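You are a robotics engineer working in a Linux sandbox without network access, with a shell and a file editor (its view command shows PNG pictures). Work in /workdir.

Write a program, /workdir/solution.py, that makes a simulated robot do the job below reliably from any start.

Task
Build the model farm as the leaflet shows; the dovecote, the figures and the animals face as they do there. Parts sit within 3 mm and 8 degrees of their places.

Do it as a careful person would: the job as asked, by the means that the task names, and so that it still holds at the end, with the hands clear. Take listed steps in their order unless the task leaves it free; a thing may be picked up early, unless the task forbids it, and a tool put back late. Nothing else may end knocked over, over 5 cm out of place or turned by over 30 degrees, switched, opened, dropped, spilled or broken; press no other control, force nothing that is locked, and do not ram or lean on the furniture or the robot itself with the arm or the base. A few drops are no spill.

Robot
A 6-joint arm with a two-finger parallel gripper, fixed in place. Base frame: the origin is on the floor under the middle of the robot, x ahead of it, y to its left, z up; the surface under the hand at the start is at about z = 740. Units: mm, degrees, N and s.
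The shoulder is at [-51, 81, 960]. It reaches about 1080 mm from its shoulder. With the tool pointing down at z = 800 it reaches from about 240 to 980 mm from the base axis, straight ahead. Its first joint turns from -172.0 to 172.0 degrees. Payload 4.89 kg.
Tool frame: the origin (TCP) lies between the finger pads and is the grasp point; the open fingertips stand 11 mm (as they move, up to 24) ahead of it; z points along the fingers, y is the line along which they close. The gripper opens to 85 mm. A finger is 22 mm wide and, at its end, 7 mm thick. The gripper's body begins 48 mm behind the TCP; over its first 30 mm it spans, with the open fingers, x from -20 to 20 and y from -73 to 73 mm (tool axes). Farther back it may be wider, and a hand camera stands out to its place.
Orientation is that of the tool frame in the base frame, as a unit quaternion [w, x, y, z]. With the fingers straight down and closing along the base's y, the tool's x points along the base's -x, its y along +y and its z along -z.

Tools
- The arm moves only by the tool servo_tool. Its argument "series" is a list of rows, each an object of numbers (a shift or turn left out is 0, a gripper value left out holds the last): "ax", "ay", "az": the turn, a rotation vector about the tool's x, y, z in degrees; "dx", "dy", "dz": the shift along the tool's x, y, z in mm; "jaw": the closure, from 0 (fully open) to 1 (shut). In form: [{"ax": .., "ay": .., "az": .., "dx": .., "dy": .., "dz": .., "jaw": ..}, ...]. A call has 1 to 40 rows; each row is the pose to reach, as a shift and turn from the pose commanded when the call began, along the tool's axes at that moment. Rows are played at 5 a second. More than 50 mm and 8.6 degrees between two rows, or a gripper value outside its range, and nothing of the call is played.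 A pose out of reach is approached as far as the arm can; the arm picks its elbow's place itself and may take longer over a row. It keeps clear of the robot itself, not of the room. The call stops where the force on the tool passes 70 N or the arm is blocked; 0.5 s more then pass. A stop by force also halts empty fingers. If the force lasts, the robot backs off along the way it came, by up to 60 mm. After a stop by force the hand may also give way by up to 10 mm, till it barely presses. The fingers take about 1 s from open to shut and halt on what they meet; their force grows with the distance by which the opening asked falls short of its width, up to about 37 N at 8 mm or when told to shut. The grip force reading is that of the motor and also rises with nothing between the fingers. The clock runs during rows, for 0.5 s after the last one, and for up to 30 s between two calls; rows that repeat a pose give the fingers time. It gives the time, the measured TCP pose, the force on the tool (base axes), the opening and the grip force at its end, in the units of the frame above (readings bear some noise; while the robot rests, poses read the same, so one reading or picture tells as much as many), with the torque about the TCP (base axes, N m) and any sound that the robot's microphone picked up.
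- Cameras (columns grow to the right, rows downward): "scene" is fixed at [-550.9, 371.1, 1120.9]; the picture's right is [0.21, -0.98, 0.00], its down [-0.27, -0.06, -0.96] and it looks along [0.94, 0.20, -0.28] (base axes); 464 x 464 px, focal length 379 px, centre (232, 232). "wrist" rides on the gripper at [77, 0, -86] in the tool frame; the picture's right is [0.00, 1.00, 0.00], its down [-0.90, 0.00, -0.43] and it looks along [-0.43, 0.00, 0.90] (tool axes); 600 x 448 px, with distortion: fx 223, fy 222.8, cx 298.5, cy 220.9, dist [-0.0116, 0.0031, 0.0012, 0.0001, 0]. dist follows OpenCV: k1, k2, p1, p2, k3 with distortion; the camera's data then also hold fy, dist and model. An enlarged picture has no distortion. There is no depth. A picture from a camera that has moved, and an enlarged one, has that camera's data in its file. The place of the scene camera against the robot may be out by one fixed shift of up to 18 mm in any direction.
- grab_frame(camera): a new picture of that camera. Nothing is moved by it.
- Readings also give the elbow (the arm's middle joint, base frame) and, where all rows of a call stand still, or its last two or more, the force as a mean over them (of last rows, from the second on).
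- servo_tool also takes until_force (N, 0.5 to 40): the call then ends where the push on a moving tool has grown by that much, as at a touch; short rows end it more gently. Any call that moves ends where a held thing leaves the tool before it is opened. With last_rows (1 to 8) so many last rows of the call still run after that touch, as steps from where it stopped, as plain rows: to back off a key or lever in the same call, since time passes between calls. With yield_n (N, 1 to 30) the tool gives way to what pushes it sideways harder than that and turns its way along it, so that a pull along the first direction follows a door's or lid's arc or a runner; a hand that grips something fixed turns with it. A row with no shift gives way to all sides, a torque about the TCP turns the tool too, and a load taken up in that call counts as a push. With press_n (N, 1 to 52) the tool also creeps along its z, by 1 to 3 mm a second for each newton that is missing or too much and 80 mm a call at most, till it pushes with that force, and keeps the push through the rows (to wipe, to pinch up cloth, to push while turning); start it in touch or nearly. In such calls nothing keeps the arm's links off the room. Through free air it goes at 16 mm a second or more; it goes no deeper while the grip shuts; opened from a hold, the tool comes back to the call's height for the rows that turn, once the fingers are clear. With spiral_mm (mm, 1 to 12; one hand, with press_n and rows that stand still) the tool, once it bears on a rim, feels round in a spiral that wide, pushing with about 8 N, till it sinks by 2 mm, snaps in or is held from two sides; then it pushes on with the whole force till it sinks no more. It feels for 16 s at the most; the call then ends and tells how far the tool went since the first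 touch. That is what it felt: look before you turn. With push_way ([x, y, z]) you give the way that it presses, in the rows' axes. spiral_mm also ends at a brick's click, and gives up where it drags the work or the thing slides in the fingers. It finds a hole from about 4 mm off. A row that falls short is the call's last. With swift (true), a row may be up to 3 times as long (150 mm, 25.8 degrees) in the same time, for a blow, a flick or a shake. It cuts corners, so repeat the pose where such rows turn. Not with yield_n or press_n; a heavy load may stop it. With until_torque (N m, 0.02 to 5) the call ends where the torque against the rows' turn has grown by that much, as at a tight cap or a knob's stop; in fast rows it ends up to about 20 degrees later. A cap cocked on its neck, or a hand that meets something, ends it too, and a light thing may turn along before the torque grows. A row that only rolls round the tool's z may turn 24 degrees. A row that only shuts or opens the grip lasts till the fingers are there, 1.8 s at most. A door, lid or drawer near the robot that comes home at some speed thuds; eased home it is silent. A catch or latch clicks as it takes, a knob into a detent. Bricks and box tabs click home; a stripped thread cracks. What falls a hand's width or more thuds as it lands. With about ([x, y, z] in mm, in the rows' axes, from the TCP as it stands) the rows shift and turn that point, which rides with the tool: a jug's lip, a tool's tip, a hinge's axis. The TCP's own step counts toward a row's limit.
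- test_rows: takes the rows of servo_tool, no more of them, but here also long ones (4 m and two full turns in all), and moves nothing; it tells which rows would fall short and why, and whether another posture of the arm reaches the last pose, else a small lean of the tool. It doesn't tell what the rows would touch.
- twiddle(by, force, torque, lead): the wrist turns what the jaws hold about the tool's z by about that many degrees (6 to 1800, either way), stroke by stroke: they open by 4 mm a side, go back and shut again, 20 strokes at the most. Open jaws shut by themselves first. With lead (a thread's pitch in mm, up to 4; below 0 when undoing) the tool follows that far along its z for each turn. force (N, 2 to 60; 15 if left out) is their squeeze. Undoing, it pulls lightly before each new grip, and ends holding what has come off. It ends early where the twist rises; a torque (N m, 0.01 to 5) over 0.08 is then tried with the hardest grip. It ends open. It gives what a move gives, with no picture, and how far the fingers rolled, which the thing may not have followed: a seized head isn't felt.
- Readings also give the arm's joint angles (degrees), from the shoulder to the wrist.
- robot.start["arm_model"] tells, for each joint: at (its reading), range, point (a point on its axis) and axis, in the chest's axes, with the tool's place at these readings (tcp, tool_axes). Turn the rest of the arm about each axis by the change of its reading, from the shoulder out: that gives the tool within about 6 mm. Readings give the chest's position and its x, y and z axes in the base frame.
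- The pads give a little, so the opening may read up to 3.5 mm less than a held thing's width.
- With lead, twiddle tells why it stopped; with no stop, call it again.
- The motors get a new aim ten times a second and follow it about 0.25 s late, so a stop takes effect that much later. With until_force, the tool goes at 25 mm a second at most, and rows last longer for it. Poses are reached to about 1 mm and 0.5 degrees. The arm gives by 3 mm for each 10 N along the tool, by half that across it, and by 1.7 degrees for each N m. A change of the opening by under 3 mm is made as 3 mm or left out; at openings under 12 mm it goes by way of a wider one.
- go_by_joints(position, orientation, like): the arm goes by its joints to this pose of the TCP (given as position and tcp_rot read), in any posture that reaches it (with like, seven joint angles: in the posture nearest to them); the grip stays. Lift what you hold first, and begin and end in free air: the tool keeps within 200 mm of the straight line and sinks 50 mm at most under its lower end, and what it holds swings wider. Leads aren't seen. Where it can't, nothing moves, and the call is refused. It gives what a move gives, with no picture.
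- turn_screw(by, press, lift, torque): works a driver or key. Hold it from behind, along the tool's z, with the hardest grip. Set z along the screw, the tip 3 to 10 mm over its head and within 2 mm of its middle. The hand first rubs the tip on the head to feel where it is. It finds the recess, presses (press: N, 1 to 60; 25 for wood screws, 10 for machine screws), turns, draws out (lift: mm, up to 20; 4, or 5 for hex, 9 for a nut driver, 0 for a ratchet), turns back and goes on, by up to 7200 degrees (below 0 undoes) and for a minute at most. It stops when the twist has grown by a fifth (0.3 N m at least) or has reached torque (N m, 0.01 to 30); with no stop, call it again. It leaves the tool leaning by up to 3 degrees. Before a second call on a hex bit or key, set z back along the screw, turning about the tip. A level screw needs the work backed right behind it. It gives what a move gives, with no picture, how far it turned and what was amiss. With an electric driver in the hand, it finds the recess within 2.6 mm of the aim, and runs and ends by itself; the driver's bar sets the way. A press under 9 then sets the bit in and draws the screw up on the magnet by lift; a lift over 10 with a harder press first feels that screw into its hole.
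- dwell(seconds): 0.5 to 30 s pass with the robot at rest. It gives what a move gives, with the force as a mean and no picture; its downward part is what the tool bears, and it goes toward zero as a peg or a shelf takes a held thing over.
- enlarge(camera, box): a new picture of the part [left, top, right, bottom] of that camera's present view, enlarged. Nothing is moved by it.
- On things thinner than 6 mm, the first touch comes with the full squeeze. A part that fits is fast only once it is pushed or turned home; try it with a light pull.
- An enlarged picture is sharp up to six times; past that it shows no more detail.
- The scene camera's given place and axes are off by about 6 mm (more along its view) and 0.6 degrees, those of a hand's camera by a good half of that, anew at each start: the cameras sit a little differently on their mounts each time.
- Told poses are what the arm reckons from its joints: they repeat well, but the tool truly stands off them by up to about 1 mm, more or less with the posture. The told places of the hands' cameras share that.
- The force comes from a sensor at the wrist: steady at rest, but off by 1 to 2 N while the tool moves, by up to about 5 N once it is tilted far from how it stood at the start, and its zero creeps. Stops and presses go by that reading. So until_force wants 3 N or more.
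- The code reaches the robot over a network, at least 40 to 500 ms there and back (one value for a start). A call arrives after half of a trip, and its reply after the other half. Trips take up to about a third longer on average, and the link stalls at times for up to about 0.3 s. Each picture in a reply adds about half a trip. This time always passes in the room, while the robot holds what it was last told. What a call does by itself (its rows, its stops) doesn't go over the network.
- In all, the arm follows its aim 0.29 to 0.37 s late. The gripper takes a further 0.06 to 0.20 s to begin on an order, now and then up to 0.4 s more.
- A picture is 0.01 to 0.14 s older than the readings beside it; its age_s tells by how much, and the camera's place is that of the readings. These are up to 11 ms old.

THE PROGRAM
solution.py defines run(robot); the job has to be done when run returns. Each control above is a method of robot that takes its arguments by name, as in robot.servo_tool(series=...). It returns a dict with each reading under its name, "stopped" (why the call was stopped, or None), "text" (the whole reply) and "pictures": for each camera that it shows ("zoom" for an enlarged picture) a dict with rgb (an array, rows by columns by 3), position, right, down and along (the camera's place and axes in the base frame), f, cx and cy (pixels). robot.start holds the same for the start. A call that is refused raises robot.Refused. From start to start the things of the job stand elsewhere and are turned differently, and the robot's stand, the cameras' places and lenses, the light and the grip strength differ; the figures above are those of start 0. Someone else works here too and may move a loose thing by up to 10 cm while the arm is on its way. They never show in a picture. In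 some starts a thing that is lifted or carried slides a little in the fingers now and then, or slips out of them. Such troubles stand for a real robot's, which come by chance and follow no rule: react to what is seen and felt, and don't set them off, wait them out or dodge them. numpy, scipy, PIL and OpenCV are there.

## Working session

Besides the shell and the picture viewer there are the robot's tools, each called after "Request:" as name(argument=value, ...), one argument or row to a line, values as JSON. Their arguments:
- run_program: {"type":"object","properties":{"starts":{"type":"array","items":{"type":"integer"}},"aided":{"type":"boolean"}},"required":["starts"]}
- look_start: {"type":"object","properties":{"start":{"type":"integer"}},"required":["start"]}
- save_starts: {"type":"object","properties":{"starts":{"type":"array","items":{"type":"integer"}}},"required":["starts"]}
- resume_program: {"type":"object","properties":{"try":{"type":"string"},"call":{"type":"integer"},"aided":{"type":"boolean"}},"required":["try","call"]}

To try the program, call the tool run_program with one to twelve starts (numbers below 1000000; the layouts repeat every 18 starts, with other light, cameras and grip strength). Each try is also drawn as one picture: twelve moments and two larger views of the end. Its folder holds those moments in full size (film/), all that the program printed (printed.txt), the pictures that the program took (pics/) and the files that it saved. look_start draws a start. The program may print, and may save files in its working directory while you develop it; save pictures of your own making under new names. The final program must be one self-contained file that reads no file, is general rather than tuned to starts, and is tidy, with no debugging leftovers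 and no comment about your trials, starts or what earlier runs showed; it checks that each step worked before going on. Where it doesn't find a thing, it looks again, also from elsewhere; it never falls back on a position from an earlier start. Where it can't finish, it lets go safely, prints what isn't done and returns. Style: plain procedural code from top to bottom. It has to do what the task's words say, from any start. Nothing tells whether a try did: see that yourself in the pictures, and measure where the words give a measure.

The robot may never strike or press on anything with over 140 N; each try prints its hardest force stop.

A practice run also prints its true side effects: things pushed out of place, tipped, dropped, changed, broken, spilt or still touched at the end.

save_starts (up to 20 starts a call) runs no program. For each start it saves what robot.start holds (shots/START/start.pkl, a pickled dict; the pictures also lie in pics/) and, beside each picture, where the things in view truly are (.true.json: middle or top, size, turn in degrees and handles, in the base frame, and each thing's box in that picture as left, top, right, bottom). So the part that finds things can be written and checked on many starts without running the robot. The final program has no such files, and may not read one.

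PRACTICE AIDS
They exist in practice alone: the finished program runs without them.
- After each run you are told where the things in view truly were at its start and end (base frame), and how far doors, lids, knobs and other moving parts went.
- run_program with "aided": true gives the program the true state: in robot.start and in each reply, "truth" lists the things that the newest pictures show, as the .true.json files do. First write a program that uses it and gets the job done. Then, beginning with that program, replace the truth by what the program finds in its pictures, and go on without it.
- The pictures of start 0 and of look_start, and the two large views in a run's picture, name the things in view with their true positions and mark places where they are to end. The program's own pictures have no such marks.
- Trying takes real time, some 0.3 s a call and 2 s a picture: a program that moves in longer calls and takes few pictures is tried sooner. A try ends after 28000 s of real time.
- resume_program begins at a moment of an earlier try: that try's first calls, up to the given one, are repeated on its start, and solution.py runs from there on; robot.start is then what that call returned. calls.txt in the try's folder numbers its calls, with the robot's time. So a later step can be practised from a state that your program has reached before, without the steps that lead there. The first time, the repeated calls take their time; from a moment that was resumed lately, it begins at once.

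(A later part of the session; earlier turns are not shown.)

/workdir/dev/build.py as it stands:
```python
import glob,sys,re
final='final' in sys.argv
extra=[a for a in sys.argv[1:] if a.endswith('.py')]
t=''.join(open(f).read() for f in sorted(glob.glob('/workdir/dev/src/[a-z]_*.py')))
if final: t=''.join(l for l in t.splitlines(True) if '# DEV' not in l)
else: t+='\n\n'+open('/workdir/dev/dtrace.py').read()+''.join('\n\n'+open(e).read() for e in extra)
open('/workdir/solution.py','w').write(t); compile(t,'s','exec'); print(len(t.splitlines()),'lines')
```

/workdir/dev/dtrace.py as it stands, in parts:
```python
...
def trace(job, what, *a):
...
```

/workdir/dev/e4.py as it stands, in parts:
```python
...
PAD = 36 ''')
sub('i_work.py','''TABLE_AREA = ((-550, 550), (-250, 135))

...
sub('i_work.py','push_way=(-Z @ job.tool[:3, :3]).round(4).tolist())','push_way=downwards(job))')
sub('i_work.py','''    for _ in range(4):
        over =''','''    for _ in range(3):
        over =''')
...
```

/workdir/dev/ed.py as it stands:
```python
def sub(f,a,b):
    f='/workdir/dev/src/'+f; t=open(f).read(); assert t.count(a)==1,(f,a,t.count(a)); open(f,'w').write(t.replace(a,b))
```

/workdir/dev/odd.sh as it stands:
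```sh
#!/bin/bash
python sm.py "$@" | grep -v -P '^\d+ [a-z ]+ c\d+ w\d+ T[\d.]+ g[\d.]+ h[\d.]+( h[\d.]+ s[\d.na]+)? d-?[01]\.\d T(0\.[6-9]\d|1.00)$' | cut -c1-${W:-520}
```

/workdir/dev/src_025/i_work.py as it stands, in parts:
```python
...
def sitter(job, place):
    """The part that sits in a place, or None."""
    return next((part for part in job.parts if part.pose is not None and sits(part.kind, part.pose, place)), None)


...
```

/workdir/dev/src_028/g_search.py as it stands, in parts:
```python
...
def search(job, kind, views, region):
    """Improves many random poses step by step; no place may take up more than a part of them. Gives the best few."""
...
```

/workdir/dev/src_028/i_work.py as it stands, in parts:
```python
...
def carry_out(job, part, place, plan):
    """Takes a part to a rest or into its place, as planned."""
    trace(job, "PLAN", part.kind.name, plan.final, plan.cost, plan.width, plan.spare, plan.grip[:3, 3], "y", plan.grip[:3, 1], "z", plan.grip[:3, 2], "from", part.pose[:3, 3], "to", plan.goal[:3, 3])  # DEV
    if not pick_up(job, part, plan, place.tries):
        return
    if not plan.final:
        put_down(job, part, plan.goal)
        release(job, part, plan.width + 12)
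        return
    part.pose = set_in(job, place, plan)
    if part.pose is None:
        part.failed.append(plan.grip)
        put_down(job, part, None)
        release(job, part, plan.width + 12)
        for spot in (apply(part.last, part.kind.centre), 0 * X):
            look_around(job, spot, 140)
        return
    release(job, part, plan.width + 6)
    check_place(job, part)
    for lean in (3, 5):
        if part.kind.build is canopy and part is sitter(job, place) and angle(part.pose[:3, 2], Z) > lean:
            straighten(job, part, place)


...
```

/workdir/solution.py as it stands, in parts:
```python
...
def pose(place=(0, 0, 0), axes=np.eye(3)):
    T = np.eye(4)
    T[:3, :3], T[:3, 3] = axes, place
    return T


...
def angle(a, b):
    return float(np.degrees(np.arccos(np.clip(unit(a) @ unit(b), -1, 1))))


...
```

Request:
run_program(
  starts=[4500,4501,4502,4503,4504,4505],
  aided=true,
)

```text
start 4500: the program ran to its end; ended at 1024 s after 448 calls; force stops 0; side effects: none; picture: runs/028_start4500/film.png
truly, at the start (base frame, mm): long barn wall middle [283.0, 757.0, 789.0], turned -45.0 degrees; short barn wall middle [44.0, 796.0, 746.0], turned -82.0 degrees; short barn wall middle [176.0, 934.0, 746.0], turned 124.0 degrees; barn post middle [198.0, 743.0, 788.0], turned -45.0 degrees; barn post middle [233.0, 707.0, 788.0], turned -45.0 degrees; clay donkey middle [242.0, 482.0, 780.0], turned 3.0 degrees; barn beam middle [208.0, 407.0, 755.0], turned -61.0 degrees; barn roof middle [120.0, 588.0, 779.0], turned -170.0 degrees; dovecote foot middle [622.0, 396.0, 782.0], turned -45.0 degrees; dovecote loft middle [456.0, 258.0, 777.0], turned -45.0 degrees; dovecote roof middle [513.0, 195.0, 775.0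], turned -45.0 degrees; brass finial middle [424.0, 314.0, 773.0], turned -77.0 degrees; model cypress middle [742.0, 297.0, 807.0], turned -45.0 degrees; model cypress middle [693.0, 248.0, 807.0], turned -45.0 degrees; model well middle [679.0, 340.0, 768.0], turned -45.0 degrees; well canopy middle [603.0, 156.0, 777.0], turned -62.0 degrees
truly, at the end (base frame, mm): long barn wall middle [417.0, 608.0, 799.0], turned -45.0 degrees; short barn wall middle [353.0, 628.0, 799.0], turned -45.0 degrees; short barn wall middle [436.0, 545.0, 799.0], turned -45.0 degrees; barn post middle [407.0, 515.0, 798.0], turned -45.0 degrees; barn post middle [324.0, 598.0, 798.0], turned 45.0 degrees; clay donkey middle [387.0, 575.0, 790.0], turned -45.0 degrees; barn beam middle [366.0, 556.0, 831.0], turned -45.0 degrees; barn roof middle [392.0, 583.0, 857.0], turned 135.0 degrees; dovecote foot middle [509.0, 480.0, 792.0], turned -45.0 degrees; dovecote loft middle [509.0, 480.0, 839.0], turned -45.0 degrees; dovecote roof middle [509.0, 480.0, 879.0], turned 135.0 degrees; brass finial middle [509.0, 480.0, 912.0], turned -112.0 degrees; model cypress middle [553.0, 451.0, 817.0], turned 44.0 degrees; model cypress middle [483.0, 530.0, 817.0], turned -133.0 degrees; model well middle [422.0, 437.0, 778.0], turned -45.0 degrees; well canopy middle [422.0, 436.0, 808.0], turned 135.0 degrees
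The farm is built.

start 4501: the program ran to its end; ended at 980 s after 426 calls; force stops 0; side effects: none; picture: runs/028_start4501/film.png
truly, at the start (base frame, mm): long barn wall middle [459.0, 721.0, 789.0], turned -45.0 degrees; short barn wall middle [378.0, 803.0, 789.0], turned -45.0 degrees; short barn wall middle [274.0, 738.0, 789.0], turned -27.0 degrees; barn post middle [375.0, 707.0, 788.0], turned -45.0 degrees; barn post middle [410.0, 672.0, 788.0], turned -45.0 degrees; clay donkey middle [451.0, 631.0, 780.0], turned -45.0 degrees; barn beam middle [420.0, 352.0, 758.0], turned -48.0 degrees; barn roof middle [330.0, 572.0, 779.0], turned 68.0 degrees; dovecote foot middle [799.0, 361.0, 782.0], turned -45.0 degrees; dovecote loft middle [677.0, 230.0, 777.0], turned 132.0 degrees; dovecote roof middle [656.0, 126.0, 775.0], turned -2.0 degrees; brass finial middle [503.0, 340.0, 773.0], turned -53.0 degrees; model cypress middle [919.0, 262.0, 807.0], turned -45.0 degrees; model cypress middle [870.0, 212.0, 807.0], turned -45.0 degrees; model well middle [856.0, 304.0, 768.0], turned -45.0 degrees; well canopy middle [726.0, 34.0, 763.0], turned -25.0 degrees
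truly, at the end (base frame, mm): long barn wall middle [594.0, 573.0, 799.0], turned -45.0 degrees; short barn wall middle [614.0, 510.0, 799.0], turned 135.0 degrees; short barn wall middle [530.0, 592.0, 799.0], turned -45.0 degrees; barn post middle [584.0, 479.0, 798.0], turned -45.0 degrees; barn post middle [500.0, 562.0, 798.0], turned -135.0 degrees; clay donkey middle [564.0, 539.0, 790.0], turned -45.0 degrees; barn beam middle [542.0, 521.0, 831.0], turned -45.0 degrees; barn roof middle [569.0, 548.0, 857.0], turned -45.0 degrees; dovecote foot middle [685.0, 445.0, 792.0], turned -45.0 degrees; dovecote loft middle [685.0, 446.0, 839.0], turned -45.0 degrees; dovecote roof middle [686.0, 446.0, 879.0], turned 135.0 degrees; brass finial middle [686.0, 446.0, 912.0], turned 83.0 degrees; model cypress middle [730.0, 415.0, 817.0], turned 45.0 degrees; model cypress middle [661.0, 495.0, 817.0], turned 46.0 degrees; model well middle [599.0, 401.0, 778.0], turned -45.0 degrees; well canopy middle [600.0, 403.0, 809.0], turned 135.0 degrees
The farm is built.

start 4502: the program ran to its end; ended at 1076 s after 470 calls; force stops 0; side effects: none; picture: runs/028_start4502/film.png
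truly, at the start (base frame, mm): long barn wall middle [424.0, 615.0, 789.0], turned -45.0 degrees; short barn wall middle [327.0, 546.0, 789.0], turned 63.0 degrees; short barn wall middle [290.0, 644.0, 789.0], turned -45.0 degrees; barn post middle [339.0, 601.0, 788.0], turned -45.0 degrees; barn post middle [375.0, 566.0, 788.0], turned -45.0 degrees; clay donkey middle [415.0, 525.0, 780.0], turned -45.0 degrees; barn beam middle [381.0, 239.0, 756.0], turned -30.0 degrees; barn roof middle [262.0, 495.0, 779.0], turned -45.0 degrees; dovecote foot middle [764.0, 255.0, 782.0], turned -45.0 degrees; dovecote loft middle [597.0, 117.0, 777.0], turned -45.0 degrees; dovecote roof middle [654.0, 53.0, 775.0], turned -45.0 degrees; brass finial middle [510.0, 212.0, 773.0], turned 131.0 degrees; model cypress middle [884.0, 156.0, 807.0], turned -45.0 degrees; model cypress middle [834.0, 106.0, 807.0], turned -45.0 degrees; model well middle [820.0, 198.0, 768.0], turned -45.0 degrees; well canopy middle [748.0, 32.0, 764.0], turned 33.0 degrees
truly, at the end (base frame, mm): long barn wall middle [558.0, 467.0, 799.0], turned -45.0 degrees; short barn wall middle [578.0, 403.0, 799.0], turned -45.0 degrees; short barn wall middle [494.0, 486.0, 799.0], turned -45.0 degrees; barn post middle [465.0, 457.0, 798.0], turned 45.0 degrees; barn post middle [548.0, 373.0, 798.0], turned 45.0 degrees; clay donkey middle [529.0, 433.0, 790.0], turned -45.0 degrees; barn beam middle [507.0, 415.0, 831.0], turned -45.0 degrees; barn roof middle [534.0, 442.0, 857.0], turned 135.0 degrees; dovecote foot middle [650.0, 339.0, 792.0], turned -45.0 degrees; dovecote loft middle [650.0, 340.0, 839.0], turned -45.0 degrees; dovecote roof middle [649.0, 340.0, 879.0], turned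 -135.0 degrees; brass finial middle [650.0, 340.0, 912.0], turned 31.0 degrees; model cypress middle [694.0, 309.0, 817.0], turned 45.0 degrees; model cypress middle [624.0, 389.0, 817.0], turned -135.0 degrees; model well middle [563.0, 295.0, 778.0], turned -45.0 degrees; well canopy middle [563.0, 295.0, 808.0], turned -45.0 degrees
The farm is built.

start 4503: the program ran to its end; ended at 975 s after 427 calls; force stops 0; side effects: none; picture: runs/028_start4503/film.png
truly, at the start (base frame, mm): long barn wall middle [318.0, 721.0, 789.0], turned -45.0 degrees; short barn wall middle [237.0, 803.0, 789.0], turned -45.0 degrees; short barn wall middle [141.0, 742.0, 789.0], turned 25.0 degrees; barn post middle [233.0, 707.0, 788.0], turned -45.0 degrees; barn post middle [269.0, 672.0, 788.0], turned -45.0 degrees; clay donkey middle [245.0, 534.0, 780.0], turned 55.0 degrees; barn beam middle [241.0, 360.0, 749.0], turned 133.0 degrees; barn roof middle [82.0, 635.0, 779.0], turned -17.0 degrees; dovecote foot middle [658.0, 361.0, 782.0], turned -45.0 degrees; dovecote loft middle [491.0, 223.0, 777.0], turned -45.0 degrees; dovecote roof middle [548.0, 159.0, 775.0], turned -45.0 degrees; brass finial middle [286.0, 445.0, 773.0], turned 47.0 degrees; model cypress middle [778.0, 262.0, 807.0], turned -45.0 degrees; model cypress middle [728.0, 212.0, 807.0], turned -45.0 degrees; model well middle [714.0, 304.0, 768.0], turned -45.0 degrees; well canopy middle [639.0, 66.0, 768.0], turned -141.0 degrees
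truly, at the end (base frame, mm): short barn wall middle [472.0, 509.0, 799.0], turned 135.0 degrees; short barn wall middle [389.0, 592.0, 799.0], turned 135.0 degrees; barn post middle [442.0, 479.0, 798.0], turned -45.0 degrees; barn post middle [359.0, 562.0, 798.0], turned 45.0 degrees; clay donkey middle [422.0, 539.0, 790.0], turned -45.0 degrees; barn beam middle [401.0, 520.0, 831.0], turned -45.0 degrees; barn roof middle [428.0, 548.0, 857.0], turned 135.0 degrees; dovecote foot middle [544.0, 445.0, 792.0], turned -45.0 degrees; dovecote loft middle [544.0, 445.0, 839.0], turned -45.0 degrees; dovecote roof middle [544.0, 444.0, 879.0], turned -135.0 degrees; brass finial middle [544.0, 444.0, 912.0], turned -66.0 degrees; model cypress middle [519.0, 495.0, 817.0], turned -44.0 degrees; model cypress middle [588.0, 416.0, 817.0], turned -133.0 degrees; model well middle [458.0, 400.0, 778.0], turned 135.0 degrees; well canopy middle [458.0, 400.0, 808.0], turned 135.0 degrees; clay shepherd middle [325.0, 518.0, 796.0], turned -45.0 degrees
The farm is built.

start 4504: the program ran to its end; ended at 1047 s after 475 calls; force stops 0; side effects: none; picture: runs/028_start4504/film.png
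truly, at the start (base frame, mm): long barn wall middle [353.0, 686.0, 789.0], turned -45.0 degrees; short barn wall middle [223.0, 841.0, 746.0], turned 135.0 degrees; short barn wall middle [113.0, 723.0, 746.0], turned 81.0 degrees; barn post middle [269.0, 672.0, 788.0], turned -45.0 degrees; barn post middle [304.0, 636.0, 788.0], turned -45.0 degrees; clay donkey middle [345.0, 596.0, 780.0], turned -45.0 degrees; barn beam middle [293.0, 349.0, 758.0], turned 113.0 degrees; barn roof middle [220.0, 563.0, 779.0], turned -78.0 degrees; dovecote foot middle [693.0, 325.0, 782.0], turned -45.0 degrees; dovecote loft middle [527.0, 187.0, 777.0], turned -45.0 degrees; dovecote roof middle [583.0, 124.0, 775.0], turned -45.0 degrees; brass finial middle [414.0, 349.0, 773.0], turned 14.0 degrees; model cypress middle [813.0, 226.0, 807.0], turned -45.0 degrees; model cypress middle [764.0, 177.0, 807.0], turned -45.0 degrees; model well middle [749.0, 269.0, 768.0], turned -45.0 degrees; well canopy middle [657.0, 17.0, 759.0], turned -83.0 degrees
truly, at the end (base frame, mm): long barn wall middle [488.0, 537.0, 799.0], turned -45.0 degrees; short barn wall middle [507.0, 474.0, 799.0], turned -46.0 degrees; short barn wall middle [424.0, 557.0, 799.0], turned 135.0 degrees; barn post middle [478.0, 444.0, 798.0], turned -45.0 degrees; barn post middle [394.0, 527.0, 798.0], turned 45.0 degrees; clay donkey middle [458.0, 504.0, 790.0], turned -45.0 degrees; barn beam middle [436.0, 486.0, 831.0], turned 135.0 degrees; barn roof middle [462.0, 513.0, 857.0], turned 135.0 degrees; dovecote foot middle [580.0, 410.0, 792.0], turned -45.0 degrees; dovecote loft middle [579.0, 410.0, 839.0], turned -45.0 degrees; dovecote roof middle [579.0, 410.0, 879.0], turned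 45.0 degrees; brass finial middle [579.0, 410.0, 912.0], turned -65.0 degrees; model cypress middle [554.0, 459.0, 817.0], turned 135.0 degrees; model cypress middle [624.0, 380.0, 817.0], turned -135.0 degrees; model well middle [493.0, 366.0, 778.0], turned -45.0 degrees; well canopy middle [493.0, 366.0, 808.0], turned 135.0 degrees
The farm is built.

start 4505: the program ran to its end; ended at 1013 s after 455 calls; force stops 0; side effects: none; picture: runs/028_start4505/film.png
truly, at the start (base frame, mm): long barn wall middle [354.0, 686.0, 789.0], turned -45.0 degrees; short barn wall middle [272.0, 767.0, 789.0], turned -45.0 degrees; short barn wall middle [193.0, 727.0, 789.0], turned -46.0 degrees; barn post middle [269.0, 672.0, 788.0], turned -45.0 degrees; barn post middle [304.0, 636.0, 788.0], turned -45.0 degrees; clay donkey middle [288.0, 529.0, 780.0], turned -3.0 degrees; barn beam middle [359.0, 349.0, 758.0], turned -22.0 degrees; barn roof middle [153.0, 609.0, 779.0], turned 123.0 degrees; dovecote foot middle [693.0, 325.0, 782.0], turned -45.0 degrees; dovecote loft middle [527.0, 187.0, 777.0], turned -45.0 degrees; dovecote roof middle [583.0, 124.0, 775.0], turned -45.0 degrees; brass finial middle [424.0, 265.0, 773.0], turned -24.0 degrees; model cypress middle [813.0, 226.0, 807.0], turned -45.0 degrees; model cypress middle [764.0, 177.0, 807.0], turned -45.0 degrees; model well middle [750.0, 269.0, 768.0], turned -45.0 degrees; well canopy middle [626.0, 14.0, 758.0], turned 162.0 degrees
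truly, at the end (base frame, mm): long barn wall middle [488.0, 538.0, 799.0], turned -45.0 degrees; short barn wall middle [508.0, 474.0, 799.0], turned 135.0 degrees; short barn wall middle [424.0, 556.0, 799.0], turned -45.0 degrees; barn post middle [478.0, 443.0, 798.0], turned -45.0 degrees; barn post middle [395.0, 527.0, 798.0], turned 45.0 degrees; clay donkey middle [458.0, 504.0, 790.0], turned -45.0 degrees; barn beam middle [435.0, 485.0, 831.0], turned -45.0 degrees; barn roof middle [463.0, 512.0, 857.0], turned -45.0 degrees; dovecote foot middle [580.0, 410.0, 792.0], turned -45.0 degrees; dovecote loft middle [580.0, 409.0, 839.0], turned -45.0 degrees; dovecote roof middle [580.0, 409.0, 879.0], turned -45.0 degrees; brass finial middle [581.0, 409.0, 912.0], turned 139.0 degrees; model cypress middle [624.0, 380.0, 817.0], turned 44.0 degrees; model cypress middle [555.0, 459.0, 817.0], turned -135.0 degrees; model well middle [492.0, 365.0, 778.0], turned -45.0 degrees; well canopy middle [492.0, 365.0, 808.0], turned 135.0 degrees
The farm is built.
```

```bash
cd /workdir/dev; W=300 ./odd.sh 028_start4500 028_start4501 028_start4502 028_start4503 028_start4504 028_start4505 2>&1 | cut -c1-300 | grep -v "HOP c[0-9]* w[0-9]* T[0-9.]* g[0-9.]* h[0-9.]*$" | head -60; python - <<'E'
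import pickle,glob
f=sorted(glob.glob('/workdir/runs/028_start4501/v/*.pkl'))
for g in f[-2:]:
    tr=pickle.load(open(g,'rb'))['truth']; print(len(tr),[t['name'] for t in tr])
print([t for t in tr if 'canopy' in t['name'] or 'plate' in t['name'] or 'well' in t['name']])
E
```

```text
== 028_start4500
 <note plate 0.98 [ 0.06 -0.04 -0. ] 0.01> <beam> <beam 0.95 [ -81. -218. -2.] t19 y-16>
183 short wall c14 w38 T0.94 g38.1 h0.81 h0.95 s1.00 d11.0 d9.7 GA-0.3 H#109:0.86>0.94[-0,-2,2d] h0.94 s0.96 d1.0 T0.90
265 short wall c14 w38 T0.93 g38.1 h0.88 h0.95 s1.00 d10.5 d10.0 GA0.0 H#146:0.86>0.94[-0,-2,2d] h0.94 s0.99 d1.3 T0.92
790 cypress c4 w24 T0.90 g24.4 h0.69 h0.77 s0.98 d9.9 PR9.8 d10.0 GA0.0 h0.72 h0.75 s0.98 d8.5 SP-3.2 T0.85
== 028_start4501
556 canopy c10 w40 T0.99 g40.1 h0.93 h0.94 s1.00 d0.1 T0.89 <note straighten 3.52 1.56> s0.89 T0.92
844 shepherd c1 w19 T0.89 g19.7 h0.75 h0.81 s0.92 d10.0 PR6.0 d10.3 GA0.3 h0.75 h0.81 s0.95 d0.1 T0.83
== 028_start4502
 <note plate 0.96 [ 0.23 -0.11 0.02] 0.01> <beam> <short wall 0.06 [-389. 79. 0.] t0 y-180> <beam 0.30 [-294. -154. 92.] t89 y-111> <short wall 1.01 [-295. -38. 0.] t0 y108> <beam> <beam 1.10 [ -40. -219. 9.] t158 y-165> <barn roof> <barn roof 1.05 [-305. -120. 0.] t0 y180> <canopy> <canopy 1.08 [ 3
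569 well c2 w38 T0.99 g37.9 h0.82 h0.73 s1.00 d2.0 PR1.9 T1.00
609 dovecote foot c1 w48 T0.94 g48.0 h0.90 h0.88 s1.00 d8.5 PR0.9 T0.97
== 028_start4503
458 well c2 w38 T0.99 g38.0 h0.91 h0.90 s1.00 d7.8 PR-0.3 T1.00
711 cypress c4 w24 T0.91 g23.9 h0.83 h0.82 s0.93 d10.2 PR9.9 d10.1 GA0.1 h0.83 h0.83 s0.93 d8.0 SP-1.3 T0.83
878 flower seller c4 w14 T0.89 g13.1 h0.88 h0.89 s1.00 d0.5 <note plate 0.92 [ 0.06 -0.06 -0. ] 0.02> T0.79
== 028_start4504
192 short wall c14 w38 T0.84 g38.0 H#106:0.56>0.89[-0,2,6d] h0.87 s0.99 d11.0 d14.8 GA4.8 H#115:0.85>0.92[-4,0,4d] h0.85 s0.99 d0.8 T0.87
421 barn roof c3 w18 T0.60 <barn roof 0.06 [-75. 36. 83.] t13 y0> <barn roof 1.03 [-282. -101. 0.] t0 y147>
511 dovecote foot c1 w48 T0.94 g48.0 h0.90 h0.88 s1.00 d7.8 PR-0.2 T0.99
545 canopy c13 w40 T0.96 g40.0 h0.94 h0.94 s1.00 d-0.5 T0.92 <note straighten 6.93 1.56> s0.84 T0.93 <note straighten 6.88 1.56> s0.85 T0.94
617 dovecote loft c1 w48 T0.09 <dovecote loft 0.03 [80. 43. 67.] t13 y-0> <dovecote loft 1.30 [ 150. -121. 0.] t0 y1>
840 sheep c2 w34 T0.98 g33.2 h0.79 h0.81 s1.00 d7.9 PR1.4 T0.77
874 shepherd c4 w19 T0.90 g19.2 h0.81 h0.79 s0.98 d12.4 PR4.0 d14.4 GA4.4 H#408:0.82>0.89[-2,1,1d] h0.86 s0.99 d9.3 SP-0.7 T0.82
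930 flower seller c4 w14 T0.87 g13.2 h0.78 h0.74 s0.99 d10.6 PR10.4 d11.8 GA1.8 h0.78 h0.76 s1.00 d8.8 SP0.2 <note plate 0.94 [ 0.04 -0.08 -0. ] -0.01> T0.78
== 028_start4505
294 post c2 w14 T1.00 g14.0 h0.90 h0.88 s0.98 d8.9 PR3.0 T1.00
361 beam c3 w18 T0.88 g18.1 !stopped in row 16: the held thing left the tool; the command <beam 0.20 [-74. -6. 78.] t13 y0> <beam 1.15 [-61. -79. 32.] t179 y113>
445 barn roof c3 w18 T0.82 g18.1 H#218:0.46>0.72[-1,-0,-0d] h0.68 s1.00 d0.3 T0.81
481 well c2 w38 T1.00 g37.9 H#233:0.65>0.95[0,3,-3d] h0.91 s1.00 d-0.8 T0.98
514 dovecote foot c1 w48 T0.97 g48.0 H#248:0.61>0.93[-1,4,0d] h0.93 s0.98 d7.8 PR-0.1 T0.97
583 dovecote loft c1 w48 T0.98 g48.0 !stopped in row 12: the held thing left the tool; the command <dovecote loft 0.42 [80. 46. 67.] t13 y1> <dovecote loft 1.18 [134. -2. 20.] t0 y94>
737 cypress c10 w21 T0.91 g21.6 H#351:0.61>0.79[-2,8,-0d] h0.63 snan d2.4 PR2.1 d10.4 GA0.4 H#362:0.62>0.75[3,1,-1d] h0.74 s1.00 d0.8 T0.89
820 cypress c4 w24 T0.91 g24.4 h0.71 h0.76 s0.75 d8.2 PR0.1 T0.86
16 ['long barn wall', 'short barn wall', 'short barn wall', 'barn post', 'barn post', 'clay donkey', 'barn beam', 'barn roof', 'dovecote foot', 'dovecote loft', 'dovecote roof', 'brass finial', 'model cypress', 'model cypress', 'model well', 'well canopy']
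16 ['long barn wall', 'short barn wall', 'short barn wall', 'barn post', 'barn post', 'clay donkey', 'barn beam', 'barn roof', 'dovecote foot', 'dovecote loft', 'dovecote roof', 'brass finial', 'model cypress', 'model cypress', 'model well', 'well canopy']
[{'name': 'model well', 'centre': [599.0, 401.0, 778.0], 'size': [38.0, 38.0, 32.0], 'yaw': -45.0, 'tilt': 0, 'foot_top_z': [762.0, 794.0]}, {'name': 'well canopy', 'centre': [600.0, 403.0, 809.0], 'size': [40.0, 22.0, 57.0], 'yaw': 135.0, 'tilt': 5, 'foot_top_z': [779.0, 838.0]}]
```

```bash
cd /workdir/dev; cat > fin.py <<'E'
# final true state of aided runs against the places (frame fitted to the parts that sit tight)
import pickle,glob,sys,numpy as np
P={'long barn wall':[(-75,70,799)],'short barn wall':[(-134,39,799),(-16,39,799)],'barn post':[(-134,-3,798),(-16,-3,798)],'clay donkey':[(-75,25,790)],'barn beam':[(-75,-3,831)],'barn roof':[(-75,35,857)],'dovecote foot':[(80,45,792)],'dovecote loft':[(80,45,839)],'dovecote roof':[(80,45,879)],'brass finial':[(80,45,912)],'model cypress':[(27,62,817),(132,55,817)],'model well':[(50,-48,778)],'well canopy':[(50,-48,808)],'clay shepherd':[(-127,-58,796)]}
c=np.cos(np.pi/4); R=np.array([[c,-c],[c,c]])
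for d in sys.argv[1:]:
    fs=sorted(glob.glob(d+'/v/*.pkl')); last={}
    for f in fs[-4:]:
        tr=pickle.load(open(f,'rb'))['truth'] or []
        for n in {t['name'] for t in tr}:
            ts=[t for t in tr if t['name']==n]
            if len(ts)>=len(last.get(n,[])): last[n]=ts
    if 'dovecote foot' not in last: continue
    o=R@last['dovecote foot'][0]['centre'][:2]-(80,45); rows=[]
    for n,ts in last.items():
        for t in ts:
            if n in P: p=np.r_[R@t['centre'][:2]-o,t['centre'][2]]; rows.append((n,min([p-q for q in P[n]],key=np.linalg.norm),t['tilt'],t['yaw']))
            else: rows.append((n,None,t['tilt'],t['yaw']))
    m=np.median([r[1] for r in rows if r[1] is not None],0)*(1,1,0)
    print(d.split('/')[-1],len(rows),[(n[-8:],None if e is None else round(float(np.linalg.norm(e-m)),1),t,y) for n,e,t,y in rows if e is None or np.linalg.norm(e-m)>1.6 or t>1 or (n[:4]=='clay' or n[-4:] in('foot','loft')) and abs(y+45)>3])
E
python fin.py ../runs/02[3-8]_* 2>&1 | cut -c1-200 | grep -v "026_\|3602\|3611\|3614"; grep -h "straighten" ../runs/02[3-8]_*/trace.txt | wc -l;  for f in ../runs/02[3-8]_*; do grep -h "straighten" $f/trace.txt | awk -v f=$f '{printf "%s %s; ", substr(f,18), $8}'; done
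```

```text
023_start1807 16 [('y donkey', 2.5, 0, -44.0)]
023_start1810 16 [('y donkey', 2.5, 0, -45.0)]
023_start1811 16 [('y donkey', 1.7, 0, -45.0)]
023_start1812 16 [('arn wall', 49.8, 8, -45.0), ('ote loft', 51.0, 3, -45.0), ('s finial', 255.6, 0, 3.0), (' cypress', 243.9, 0, -45.0), (' cypress', 246.9, 0, -45.0), ('y donkey', 2.6, 0, -45.0), ('
023_start1813 16 []
023_start1815 16 [('y donkey', 2.4, 0, -45.0)]
024_start1801 16 [('y donkey', 2.3, 0, -45.0)]
024_start1805 16 [('y donkey', 1.9, 0, -45.0)]
024_start1807 16 [('s finial', 208.9, 101, -174.0), (' cypress', 244.2, 0, -45.0), (' cypress', 247.1, 0, -45.0), ('y donkey', 2.2, 0, -45.0), ('ote roof', 146.1, 116, 145.0)]
024_start1812 16 [('y donkey', 1.7, 0, -45.0)]
024_start1813 16 [('y donkey', 2.3, 0, -45.0)]
024_start1817 16 [('y donkey', 3.0, 0, -45.0)]
025_start1807 16 [('y donkey', 2.1, 0, -45.0)]
025_start2522 16 [('y donkey', 2.7, 0, -45.0), ('l canopy', 2.0, 5, -45.0)]
025_start2523 16 [('arn beam', 0.7, 180, -45.0), ('y donkey', 2.4, 0, -45.0)]
025_start2526 16 [('y donkey', 2.3, 0, -45.0)]
025_start2534 16 [('arn wall', 142.9, 0, -45.0), ('ote loft', 131.7, 0, -45.0), ('s finial', 209.9, 0, 170.0), ('arn beam', 132.5, 0, -29.0), (' cypress', 162.0, 0, -45.0), (' cypress', 128.4, 0, -45.
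025_start2536 16 [('s finial', 2.1, 0, 175.0), ('arn beam', 0.6, 180, 135.0), ('y donkey', 2.8, 0, -45.0), ('ote roof', 1.8, 0, 45.0)]
027_start3607 16 [('y donkey', 2.3, 0, -45.0)]
027_start3619 16 [('y donkey', 2.3, 0, -45.0)]
027_start3621 16 [('y donkey', 1.7, 0, -45.0), ('l canopy', 2.4, 6, 135.0)]
028_start4500 16 [('y donkey', 2.0, 0, -45.0)]
028_start4501 16 [('y donkey', 2.8, 0, -45.0), ('l canopy', 2.6, 5, 135.0)]
028_start4502 16 [('y donkey', 3.3, 0, -45.0)]
028_start4503 16 [('y donkey', 1.8, 0, -45.0)]
028_start4504 16 [('y donkey', 2.6, 0, -45.0)]
028_start4505 16 [('y donkey', 2.0, 0, -45.0)]
14
1810 3.42; 1801 3.44; 1801 3.26; 1805 7.0; 1812 3.57; 1812 3.38; 2522 3.37; 2526 3.52; 2536 3.69; 3604 3.44; 3621 3.45; 4501 3.52; 4504 6.93; 4504 6.88; 
```

```bash
cd /workdir/dev; cat > t38.py <<'E'
import pickle,glob,sys,numpy as np,re
c=np.cos(np.pi/4); R=np.array([[c,-c],[c,c]])
for d in sys.argv[1:]:
    out=[]; snap=None; stage=0
    for l in open(d+'/trace.txt'):
        if l.startswith('  snap'): snap=int(l.split()[1])
        if 'PLAN' in l: stage=0; m=re.search(r'PLAN canopy True \S+ (\d+)',l); w=m and m[1]
        if '] down' in l: stage=1
        if 'there canopy' in l and stage:
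            tr=pickle.load(open(f'{d}/v/{snap:04d}.pkl','rb'))['truth'] or []
            T={t['name']:t for t in tr}
            if 'well canopy' in T and 'model well' in T: out.append(f"w{w} {T['well canopy']['tilt']}d y{(R@(np.array(T['well canopy']['centre'])-T['model well']['centre'])[:2])[1]:.1f} est{l.split('[')[-1].split()[0]}")
        if 'straighten' in l: out.append('S')
        if '] seat' in l and out and out[-1]=='S': out.append(re.sub(' +',' ',l.split('seat')[1].strip()))
    if 'S' in out or any(int(o.split()[1][:-1])>1 for o in out): print(d[-9:],' | '.join(out))
E
python t38.py ../runs/02[3-8]_*; sed -n 60,65p src/b_parts.py; grep -n "straighten" -A12 ../runs/028_start4504/trace.txt | cut -c1-170 | head -14
```

```text
start1810 w40 3d y-1.4 est3.42 | S | [0.86] [-0.08 0.44 0. ] 0.0 | w40 0d y0.7 est-0.09
start1801 w40 2d y1.4 est-3.44 | S | [0.85] [ 0.48 -0.67 0.01] 0.25 | w40 2d y1.4 est-3.26 | S | [0.86] [ 0.37 -0.59 0.01] 0.19 | w40 0d y0.0 est0.08
start1805 w40 7d y2.1 est-7. | S | [0.85] [-0.06 0.21 0. ] -0.08 | w40 0d y-0.7 est0.05
start1812 w40 4d y1.4 est-3.57 | S | [0.81] [-0.44 -0.09 -0. ] -0.12 | w40 2d y-1.4 est3.38 | S | [0.81] [-0.31 -0.22 -0. ] 0.02 | w40 0d y-0.7 est0.01
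start2522 w40 2d y-1.4 est3.37 | S | [0.86] [-0.06 -0.39 -0. ] -0.0 | w40 4d y1.4 est-3.55
start2526 w40 0d y-0.7 est3.52 | S | [0.88] [-0.18 -0.09 -0. ] -0.03 | w40 0d y-0.7 est0.07
start2536 w40 5d y2.1 est-3.69 | S | [0.74] [ 1.81 -0.04 0.01] -0.08 | w40 0d y-0.7 est0.08
start3602 w40 3d y1.4 est-0.16
start3604 w40 3d y-1.4 est3.44 | S | [0.84] [0.6 0.09 0. ] 0.01 | w40 0d y0.0 est-0.02
start3621 w40 4d y-1.4 est3.45 | S | [0.87] [-0.3 0.2 -0. ] -0.08 | w40 4d y-1.4 est3.62
start4501 w40 4d y1.4 est-3.52 | S | [0.89] [-0.76 -0.31 -0. ] -0.1 | w40 4d y1.4 est-3.58
start4504 w40 7d y-2.1 est6.93 | S | [0.84] [ 0.16 0.11 -0. ] 0.12 | w40 7d y-2.1 est6.88 | S | [0.85] [0.28 0.13 0. ] 0.16 | w40 0d y0.7 est-0.04

def canopy():
    return ([lathe(BLACK, [(1.5, 0), (2.2, 1.5), (2.2, 42)], (x, 0, 0), 12) for x in (-14.0, 14.0)]
            + [rod(WALNUT, (-13, 0, 31.3), (13, 0, 31.2), 2.7), box(WALNUT, (37.1, 16.8, 9), (0, 0, 40.6)),
               gable(TILE, 40, 22, 49.4, 57)])

433:[589s real 669 cpu 55] note straighten 6.93 1.56
434-  mv t=592.8 at [ 49.97 -47.88 133.07] err [-0.03  0.12  0.01] [ 0.17 -0.19  0.17] F [ 0.32 -0.02 -0.36] gap 39.5 0.0   
435-  snap 272
436-[593s real 673 cpu 55] seat [0.84] [ 0.16  0.11 -0.  ] 0.12
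437-  mv t=595.9 at [ 50.12 -47.88  91.87] err [-0.04  0.   -0.19] [ 0.17 -0.19  0.29] F [0.28 0.42 0.3 ] gap 39.5 0.0 {'until_force': 5}  
438-  mv t=597.8 at [ 50.04 -47.95  88.07] err [-0.11 -0.07  0.01] [ 0.17 -0.19  0.29] F [0.11 0.18 0.46] gap 39.5 0.0 {'until_force': 5}  
439-  mv t=599.8 at [ 50.04 -47.95  88.17] err [0. 0. 0.] [0. 0. 0.] F [0.15 0.09 0.72] gap 21.5 43.0 {'jaw': 0}  
440-  mv t=601.5 at [ 50.12 -48.02  88.17] err [0. 0. 0.] [0. 0. 0.] F [0.16 0.17 0.63] gap 40.0 0.1 {'jaw': np.int64(40)}  
441-  mv t=604.1 at [ 50.26 -48.17 132.87] err [ 0.29 -0.27 -0.3 ] [0. 0. 0.] F [-0.1   0.14 -0.39] gap 40.0 0.1   
442-  snap 278
443-[604s real 684 cpu 55] plate [1.] [0.28 0.16 0.  ] -0.04
444-[604s real 684 cpu 55] there canopy 0.93 [ 0.27  1.25 -0.02] [6.88 0.08 0.24]
445:[604s real 684 cpu 55] note straighten 6.88 1.56
446-  mv t=605.7 at [ 50.26 -48.17 132.87] err [ 0.26 -0.17 -0.19] [ 0.17 -0.19 -0.3 ] F [-0.06  0.22 -0.48] gap 40.0 0.1   
```

```bash
cd /workdir/dev; python - <<'E'
from ed import sub
sub('i_work.py','''    for lean in (3, 5):
        if part.kind.build is canopy and part is sitter(job, place) and angle(part.pose[:3, 2], Z) > lean:''','''    for _ in range(4):
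        if part.kind.build is canopy and part is sitter(job, place) and angle(part.pose[:3, 2], Z) > 3:''')
E
python build.py; grep -n "^INJECT" ../solution.py
```

```text
2172 lines
2155:INJECT = 0
```

Request:
run_program(
  starts=[4506,4507,4508,4509,4510,4511],
  aided=true,
)

```text
start 4506: the program ran to its end; ended at 986 s after 433 calls; force stops 0; side effects: none; picture: runs/029_start4506/film.png
truly, at the start (base frame, mm): long barn wall middle [389.0, 721.0, 789.0], turned -45.0 degrees; short barn wall middle [283.0, 825.0, 789.0], turned -51.0 degrees; short barn wall middle [254.0, 750.0, 789.0], turned -45.0 degrees; barn post middle [304.0, 707.0, 788.0], turned -45.0 degrees; barn post middle [339.0, 672.0, 788.0], turned -45.0 degrees; clay donkey middle [271.0, 497.0, 780.0], turned -125.0 degrees; barn beam middle [424.0, 310.0, 758.0], turned 112.0 degrees; barn roof middle [201.0, 621.0, 779.0], turned 73.0 degrees; dovecote foot middle [728.0, 361.0, 782.0], turned -45.0 degrees; dovecote loft middle [562.0, 223.0, 777.0], turned -45.0 degrees; dovecote roof middle [619.0, 159.0, 775.0], turned -45.0 degrees; brass finial middle [457.0, 366.0, 773.0], turned -147.0 degrees; model cypress middle [848.0, 262.0, 807.0], turned -45.0 degrees; model cypress middle [799.0, 212.0, 807.0], turned -45.0 degrees; model well middle [785.0, 304.0, 768.0], turned -45.0 degrees; well canopy middle [622.0, 56.0, 754.0], turned -151.0 degrees
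truly, at the end (base frame, mm): short barn wall middle [543.0, 508.0, 799.0], turned -45.0 degrees; short barn wall middle [459.0, 592.0, 799.0], turned -45.0 degrees; barn post middle [513.0, 479.0, 798.0], turned -45.0 degrees; barn post middle [430.0, 562.0, 798.0], turned -135.0 degrees; clay donkey middle [493.0, 539.0, 790.0], turned -45.0 degrees; barn beam middle [472.0, 520.0, 831.0], turned 135.0 degrees; barn roof middle [498.0, 547.0, 857.0], turned -45.0 degrees; dovecote foot middle [615.0, 445.0, 792.0], turned -45.0 degrees; dovecote loft middle [615.0, 445.0, 839.0], turned -45.0 degrees; dovecote roof middle [615.0, 445.0, 879.0], turned -135.0 degrees; brass finial middle [615.0, 445.0, 912.0], turned 88.0 degrees; model cypress middle [659.0, 416.0, 817.0], turned 46.0 degrees; model cypress middle [590.0, 495.0, 817.0], turned -134.0 degrees; model well middle [528.0, 401.0, 778.0], turned -45.0 degrees; well canopy middle [528.0, 402.0, 808.0], turned 136.0 degrees; clay shepherd middle [395.0, 519.0, 796.0], turned -45.0 degrees
The farm is built.

start 4507: the program ran to its end; ended at 1006 s after 437 calls; force stops 0; side effects: none; picture: runs/029_start4507/film.png
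truly, at the start (base frame, mm): long barn wall middle [353.0, 686.0, 789.0], turned -45.0 degrees; short barn wall middle [213.0, 818.0, 746.0], turned 58.0 degrees; short barn wall middle [219.0, 714.0, 789.0], turned -45.0 degrees; barn post middle [269.0, 672.0, 788.0], turned -45.0 degrees; barn post middle [304.0, 636.0, 788.0], turned -45.0 degrees; clay donkey middle [345.0, 596.0, 780.0], turned -45.0 degrees; barn beam middle [287.0, 396.0, 758.0], turned -53.0 degrees; barn roof middle [205.0, 549.0, 779.0], turned 28.0 degrees; dovecote foot middle [693.0, 325.0, 782.0], turned -45.0 degrees; dovecote loft middle [527.0, 187.0, 777.0], turned -45.0 degrees; dovecote roof middle [548.0, 94.0, 775.0], turned -100.0 degrees; brass finial middle [486.0, 226.0, 773.0], turned -76.0 degrees; model cypress middle [813.0, 226.0, 807.0], turned -45.0 degrees; model cypress middle [764.0, 177.0, 807.0], turned -45.0 degrees; model well middle [749.0, 269.0, 768.0], turned -45.0 degrees; well canopy middle [621.0, 43.0, 759.0], turned -91.0 degrees
truly, at the end (base frame, mm): long barn wall middle [488.0, 538.0, 799.0], turned -45.0 degrees; short barn wall middle [508.0, 473.0, 799.0], turned -45.0 degrees; short barn wall middle [424.0, 557.0, 799.0], turned -45.0 degrees; barn post middle [478.0, 444.0, 798.0], turned -45.0 degrees; barn post middle [394.0, 527.0, 798.0], turned -135.0 degrees; clay donkey middle [458.0, 504.0, 790.0], turned -45.0 degrees; barn beam middle [436.0, 486.0, 831.0], turned -45.0 degrees; barn roof middle [463.0, 512.0, 857.0], turned 135.0 degrees; dovecote foot middle [580.0, 410.0, 792.0], turned -45.0 degrees; dovecote loft middle [580.0, 411.0, 839.0], turned -45.0 degrees; dovecote roof middle [580.0, 411.0, 879.0], turned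 45.0 degrees; brass finial middle [580.0, 411.0, 912.0], turned -63.0 degrees; model cypress middle [624.0, 381.0, 817.0], turned 45.0 degrees; model cypress middle [555.0, 460.0, 817.0], turned -136.0 degrees; model well middle [492.0, 366.0, 778.0], turned -45.0 degrees; well canopy middle [491.0, 365.0, 808.0], turned 135.0 degrees
The farm is built.

start 4508: the program ran to its end; ended at 1043 s after 474 calls; force stops 0; side effects: none; picture: runs/029_start4508/film.png
truly, at the start (base frame, mm): long barn wall middle [459.0, 721.0, 789.0], turned -45.0 degrees; short barn wall middle [261.0, 733.0, 789.0], turned -175.0 degrees; short barn wall middle [278.0, 834.0, 746.0], turned 106.0 degrees; barn post middle [375.0, 707.0, 788.0], turned -45.0 degrees; barn post middle [410.0, 672.0, 788.0], turned -45.0 degrees; clay donkey middle [451.0, 631.0, 780.0], turned -45.0 degrees; barn beam middle [456.0, 378.0, 758.0], turned -32.0 degrees; barn roof middle [327.0, 580.0, 779.0], turned -40.0 degrees; dovecote foot middle [799.0, 361.0, 782.0], turned -45.0 degrees; dovecote loft middle [633.0, 223.0, 777.0], turned -45.0 degrees; dovecote roof middle [689.0, 159.0, 775.0], turned -45.0 degrees; brass finial middle [590.0, 190.0, 773.0], turned 42.0 degrees; model cypress middle [919.0, 262.0, 807.0], turned -45.0 degrees; model cypress middle [870.0, 212.0, 807.0], turned -45.0 degrees; model well middle [856.0, 304.0, 768.0], turned -45.0 degrees; well canopy middle [551.0, 221.0, 759.0], turned -98.0 degrees
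truly, at the end (base frame, mm): short barn wall middle [530.0, 593.0, 799.0], turned 135.0 degrees; short barn wall middle [613.0, 509.0, 799.0], turned -45.0 degrees; barn post middle [584.0, 479.0, 798.0], turned -45.0 degrees; barn post middle [500.0, 562.0, 798.0], turned 45.0 degrees; clay donkey middle [564.0, 539.0, 790.0], turned -45.0 degrees; barn beam middle [543.0, 521.0, 831.0], turned 135.0 degrees; barn roof middle [569.0, 548.0, 857.0], turned 135.0 degrees; dovecote foot middle [686.0, 445.0, 792.0], turned -45.0 degrees; dovecote loft middle [686.0, 445.0, 839.0], turned -45.0 degrees; dovecote roof middle [686.0, 445.0, 879.0], turned -45.0 degrees; brass finial middle [686.0, 445.0, 912.0], turned -171.0 degrees; model cypress middle [730.0, 416.0, 817.0], turned 45.0 degrees; model cypress middle [660.0, 495.0, 817.0], turned -134.0 degrees; model well middle [599.0, 401.0, 778.0], turned -44.0 degrees; well canopy middle [599.0, 401.0, 808.0], turned 139.0 degrees; clay shepherd middle [467.0, 519.0, 796.0], turned -45.0 degrees
The farm is built.

start 4509: the program ran to its end; ended at 1008 s after 422 calls; force stops 0; side effects: none; picture: runs/029_start4509/film.png
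truly, at the start (base frame, mm): long barn wall middle [353.0, 686.0, 789.0], turned -45.0 degrees; short barn wall middle [117.0, 725.0, 759.0], turned -131.0 degrees; short barn wall middle [192.0, 799.0, 746.0], turned 145.0 degrees; barn post middle [269.0, 672.0, 788.0], turned -45.0 degrees; barn post middle [304.0, 636.0, 788.0], turned -45.0 degrees; clay donkey middle [345.0, 596.0, 780.0], turned -45.0 degrees; barn beam middle [320.0, 286.0, 746.0], turned 133.0 degrees; barn roof middle [232.0, 557.0, 779.0], turned -78.0 degrees; dovecote foot middle [693.0, 325.0, 782.0], turned -45.0 degrees; dovecote loft middle [527.0, 187.0, 777.0], turned -45.0 degrees; dovecote roof middle [564.0, 104.0, 775.0], turned 18.0 degrees; brass finial middle [618.0, 320.0, 773.0], turned -24.0 degrees; model cypress middle [813.0, 226.0, 807.0], turned -45.0 degrees; model cypress middle [764.0, 177.0, 807.0], turned -45.0 degrees; model well middle [749.0, 269.0, 768.0], turned -45.0 degrees; well canopy middle [794.0, 98.0, 763.0], turned 78.0 degrees
truly, at the end (base frame, mm): long barn wall middle [488.0, 537.0, 799.0], turned -45.0 degrees; short barn wall middle [424.0, 557.0, 799.0], turned 135.0 degrees; short barn wall middle [508.0, 473.0, 799.0], turned 135.0 degrees; barn post middle [478.0, 444.0, 798.0], turned -45.0 degrees; barn post middle [394.0, 527.0, 798.0], turned -135.0 degrees; clay donkey middle [457.0, 504.0, 790.0], turned -45.0 degrees; barn beam middle [437.0, 485.0, 831.0], turned -45.0 degrees; barn roof middle [463.0, 512.0, 857.0], turned 135.0 degrees; dovecote foot middle [580.0, 410.0, 792.0], turned -45.0 degrees; dovecote loft middle [580.0, 410.0, 839.0], turned -45.0 degrees; dovecote roof middle [580.0, 410.0, 879.0], turned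 -45.0 degrees; brass finial middle [580.0, 410.0, 912.0], turned -45.0 degrees; model cypress middle [624.0, 380.0, 817.0], turned 45.0 degrees; model cypress middle [554.0, 460.0, 817.0], turned -134.0 degrees; model well middle [492.0, 366.0, 778.0], turned -45.0 degrees; well canopy middle [493.0, 366.0, 808.0], turned 135.0 degrees
The farm is built.

start 4510: the program ran to its end; ended at 899 s after 383 calls; force stops 0; side effects: none; picture: runs/029_start4510/film.png
truly, at the start (base frame, mm): long barn wall middle [283.0, 615.0, 789.0], turned -45.0 degrees; short barn wall middle [201.0, 697.0, 789.0], turned -45.0 degrees; short barn wall middle [102.0, 606.0, 789.0], turned -59.0 degrees; barn post middle [198.0, 601.0, 788.0], turned -45.0 degrees; barn post middle [233.0, 566.0, 788.0], turned -45.0 degrees; clay donkey middle [274.0, 525.0, 780.0], turned -45.0 degrees; barn beam middle [312.0, 185.0, 758.0], turned 128.0 degrees; barn roof middle [127.0, 443.0, 779.0], turned -102.0 degrees; dovecote foot middle [622.0, 255.0, 782.0], turned -45.0 degrees; dovecote loft middle [456.0, 117.0, 777.0], turned -45.0 degrees; dovecote roof middle [513.0, 53.0, 775.0], turned -45.0 degrees; brass finial middle [360.0, 257.0, 773.0], turned -73.0 degrees; model cypress middle [742.0, 156.0, 807.0], turned -45.0 degrees; model cypress middle [693.0, 106.0, 807.0], turned -45.0 degrees; model well middle [679.0, 198.0, 768.0], turned -45.0 degrees; well canopy middle [625.0, -120.0, 747.0], turned 40.0 degrees
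truly, at the end (base frame, mm): long barn wall middle [417.0, 467.0, 799.0], turned -45.0 degrees; short barn wall middle [437.0, 403.0, 799.0], turned 135.0 degrees; short barn wall middle [353.0, 487.0, 799.0], turned 135.0 degrees; barn post middle [323.0, 457.0, 798.0], turned -135.0 degrees; barn post middle [407.0, 373.0, 798.0], turned -135.0 degrees; clay donkey middle [387.0, 433.0, 790.0], turned -45.0 degrees; barn beam middle [365.0, 415.0, 831.0], turned 135.0 degrees; barn roof middle [392.0, 443.0, 857.0], turned 135.0 degrees; dovecote foot middle [509.0, 340.0, 792.0], turned -45.0 degrees; dovecote loft middle [509.0, 340.0, 839.0], turned -45.0 degrees; dovecote roof middle [509.0, 341.0, 879.0], turned -135.0 degrees; brass finial middle [509.0, 341.0, 912.0], turned 179.0 degrees; model cypress middle [553.0, 310.0, 817.0], turned 45.0 degrees; model cypress middle [484.0, 389.0, 817.0], turned -135.0 degrees; model well middle [422.0, 295.0, 778.0], turned -45.0 degrees; well canopy middle [422.0, 295.0, 808.0], turned -45.0 degrees
The farm is built.

start 4511: the program ran to its end; ended at 1010 s after 476 calls; force stops 0; side effects: none; picture: runs/029_start4511/film.png
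truly, at the start (base frame, mm): long barn wall middle [389.0, 721.0, 789.0], turned -45.0 degrees; short barn wall middle [279.0, 643.0, 789.0], turned -46.0 degrees; short barn wall middle [103.0, 717.0, 746.0], turned -49.0 degrees; barn post middle [304.0, 707.0, 788.0], turned -45.0 degrees; barn post middle [339.0, 672.0, 788.0], turned -45.0 degrees; clay donkey middle [333.0, 425.0, 780.0], turned 12.0 degrees; barn beam middle [274.0, 481.0, 758.0], turned 42.0 degrees; barn roof middle [197.0, 568.0, 779.0], turned 117.0 degrees; dovecote foot middle [728.0, 361.0, 782.0], turned -45.0 degrees; dovecote loft middle [562.0, 223.0, 777.0], turned -45.0 degrees; dovecote roof middle [619.0, 159.0, 775.0], turned -45.0 degrees; brass finial middle [397.0, 368.0, 773.0], turned 52.0 degrees; model cypress middle [849.0, 262.0, 807.0], turned -45.0 degrees; model cypress middle [799.0, 212.0, 807.0], turned -45.0 degrees; model well middle [785.0, 304.0, 768.0], turned -45.0 degrees; well canopy middle [706.0, -2.0, 763.0], turned 38.0 degrees
truly, at the end (base frame, mm): short barn wall middle [459.0, 592.0, 799.0], turned -45.0 degrees; short barn wall middle [543.0, 509.0, 799.0], turned -45.0 degrees; barn post middle [429.0, 563.0, 798.0], turned 45.0 degrees; barn post middle [513.0, 479.0, 798.0], turned -45.0 degrees; clay donkey middle [493.0, 540.0, 790.0], turned -45.0 degrees; barn beam middle [471.0, 521.0, 831.0], turned -45.0 degrees; barn roof middle [498.0, 549.0, 857.0], turned -45.0 degrees; dovecote foot middle [614.0, 445.0, 792.0], turned -45.0 degrees; dovecote loft middle [615.0, 446.0, 839.0], turned -45.0 degrees; dovecote roof middle [615.0, 446.0, 879.0], turned -45.0 degrees; brass finial middle [615.0, 446.0, 912.0], turned -67.0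 degrees; model cypress middle [659.0, 415.0, 817.0], turned 45.0 degrees; model cypress middle [589.0, 495.0, 817.0], turned 135.0 degrees; model well middle [528.0, 401.0, 778.0], turned -45.0 degrees; well canopy middle [529.0, 400.0, 808.0], turned -45.0 degrees; clay shepherd middle [396.0, 519.0, 796.0], turned -45.0 degrees
The farm is built.
```

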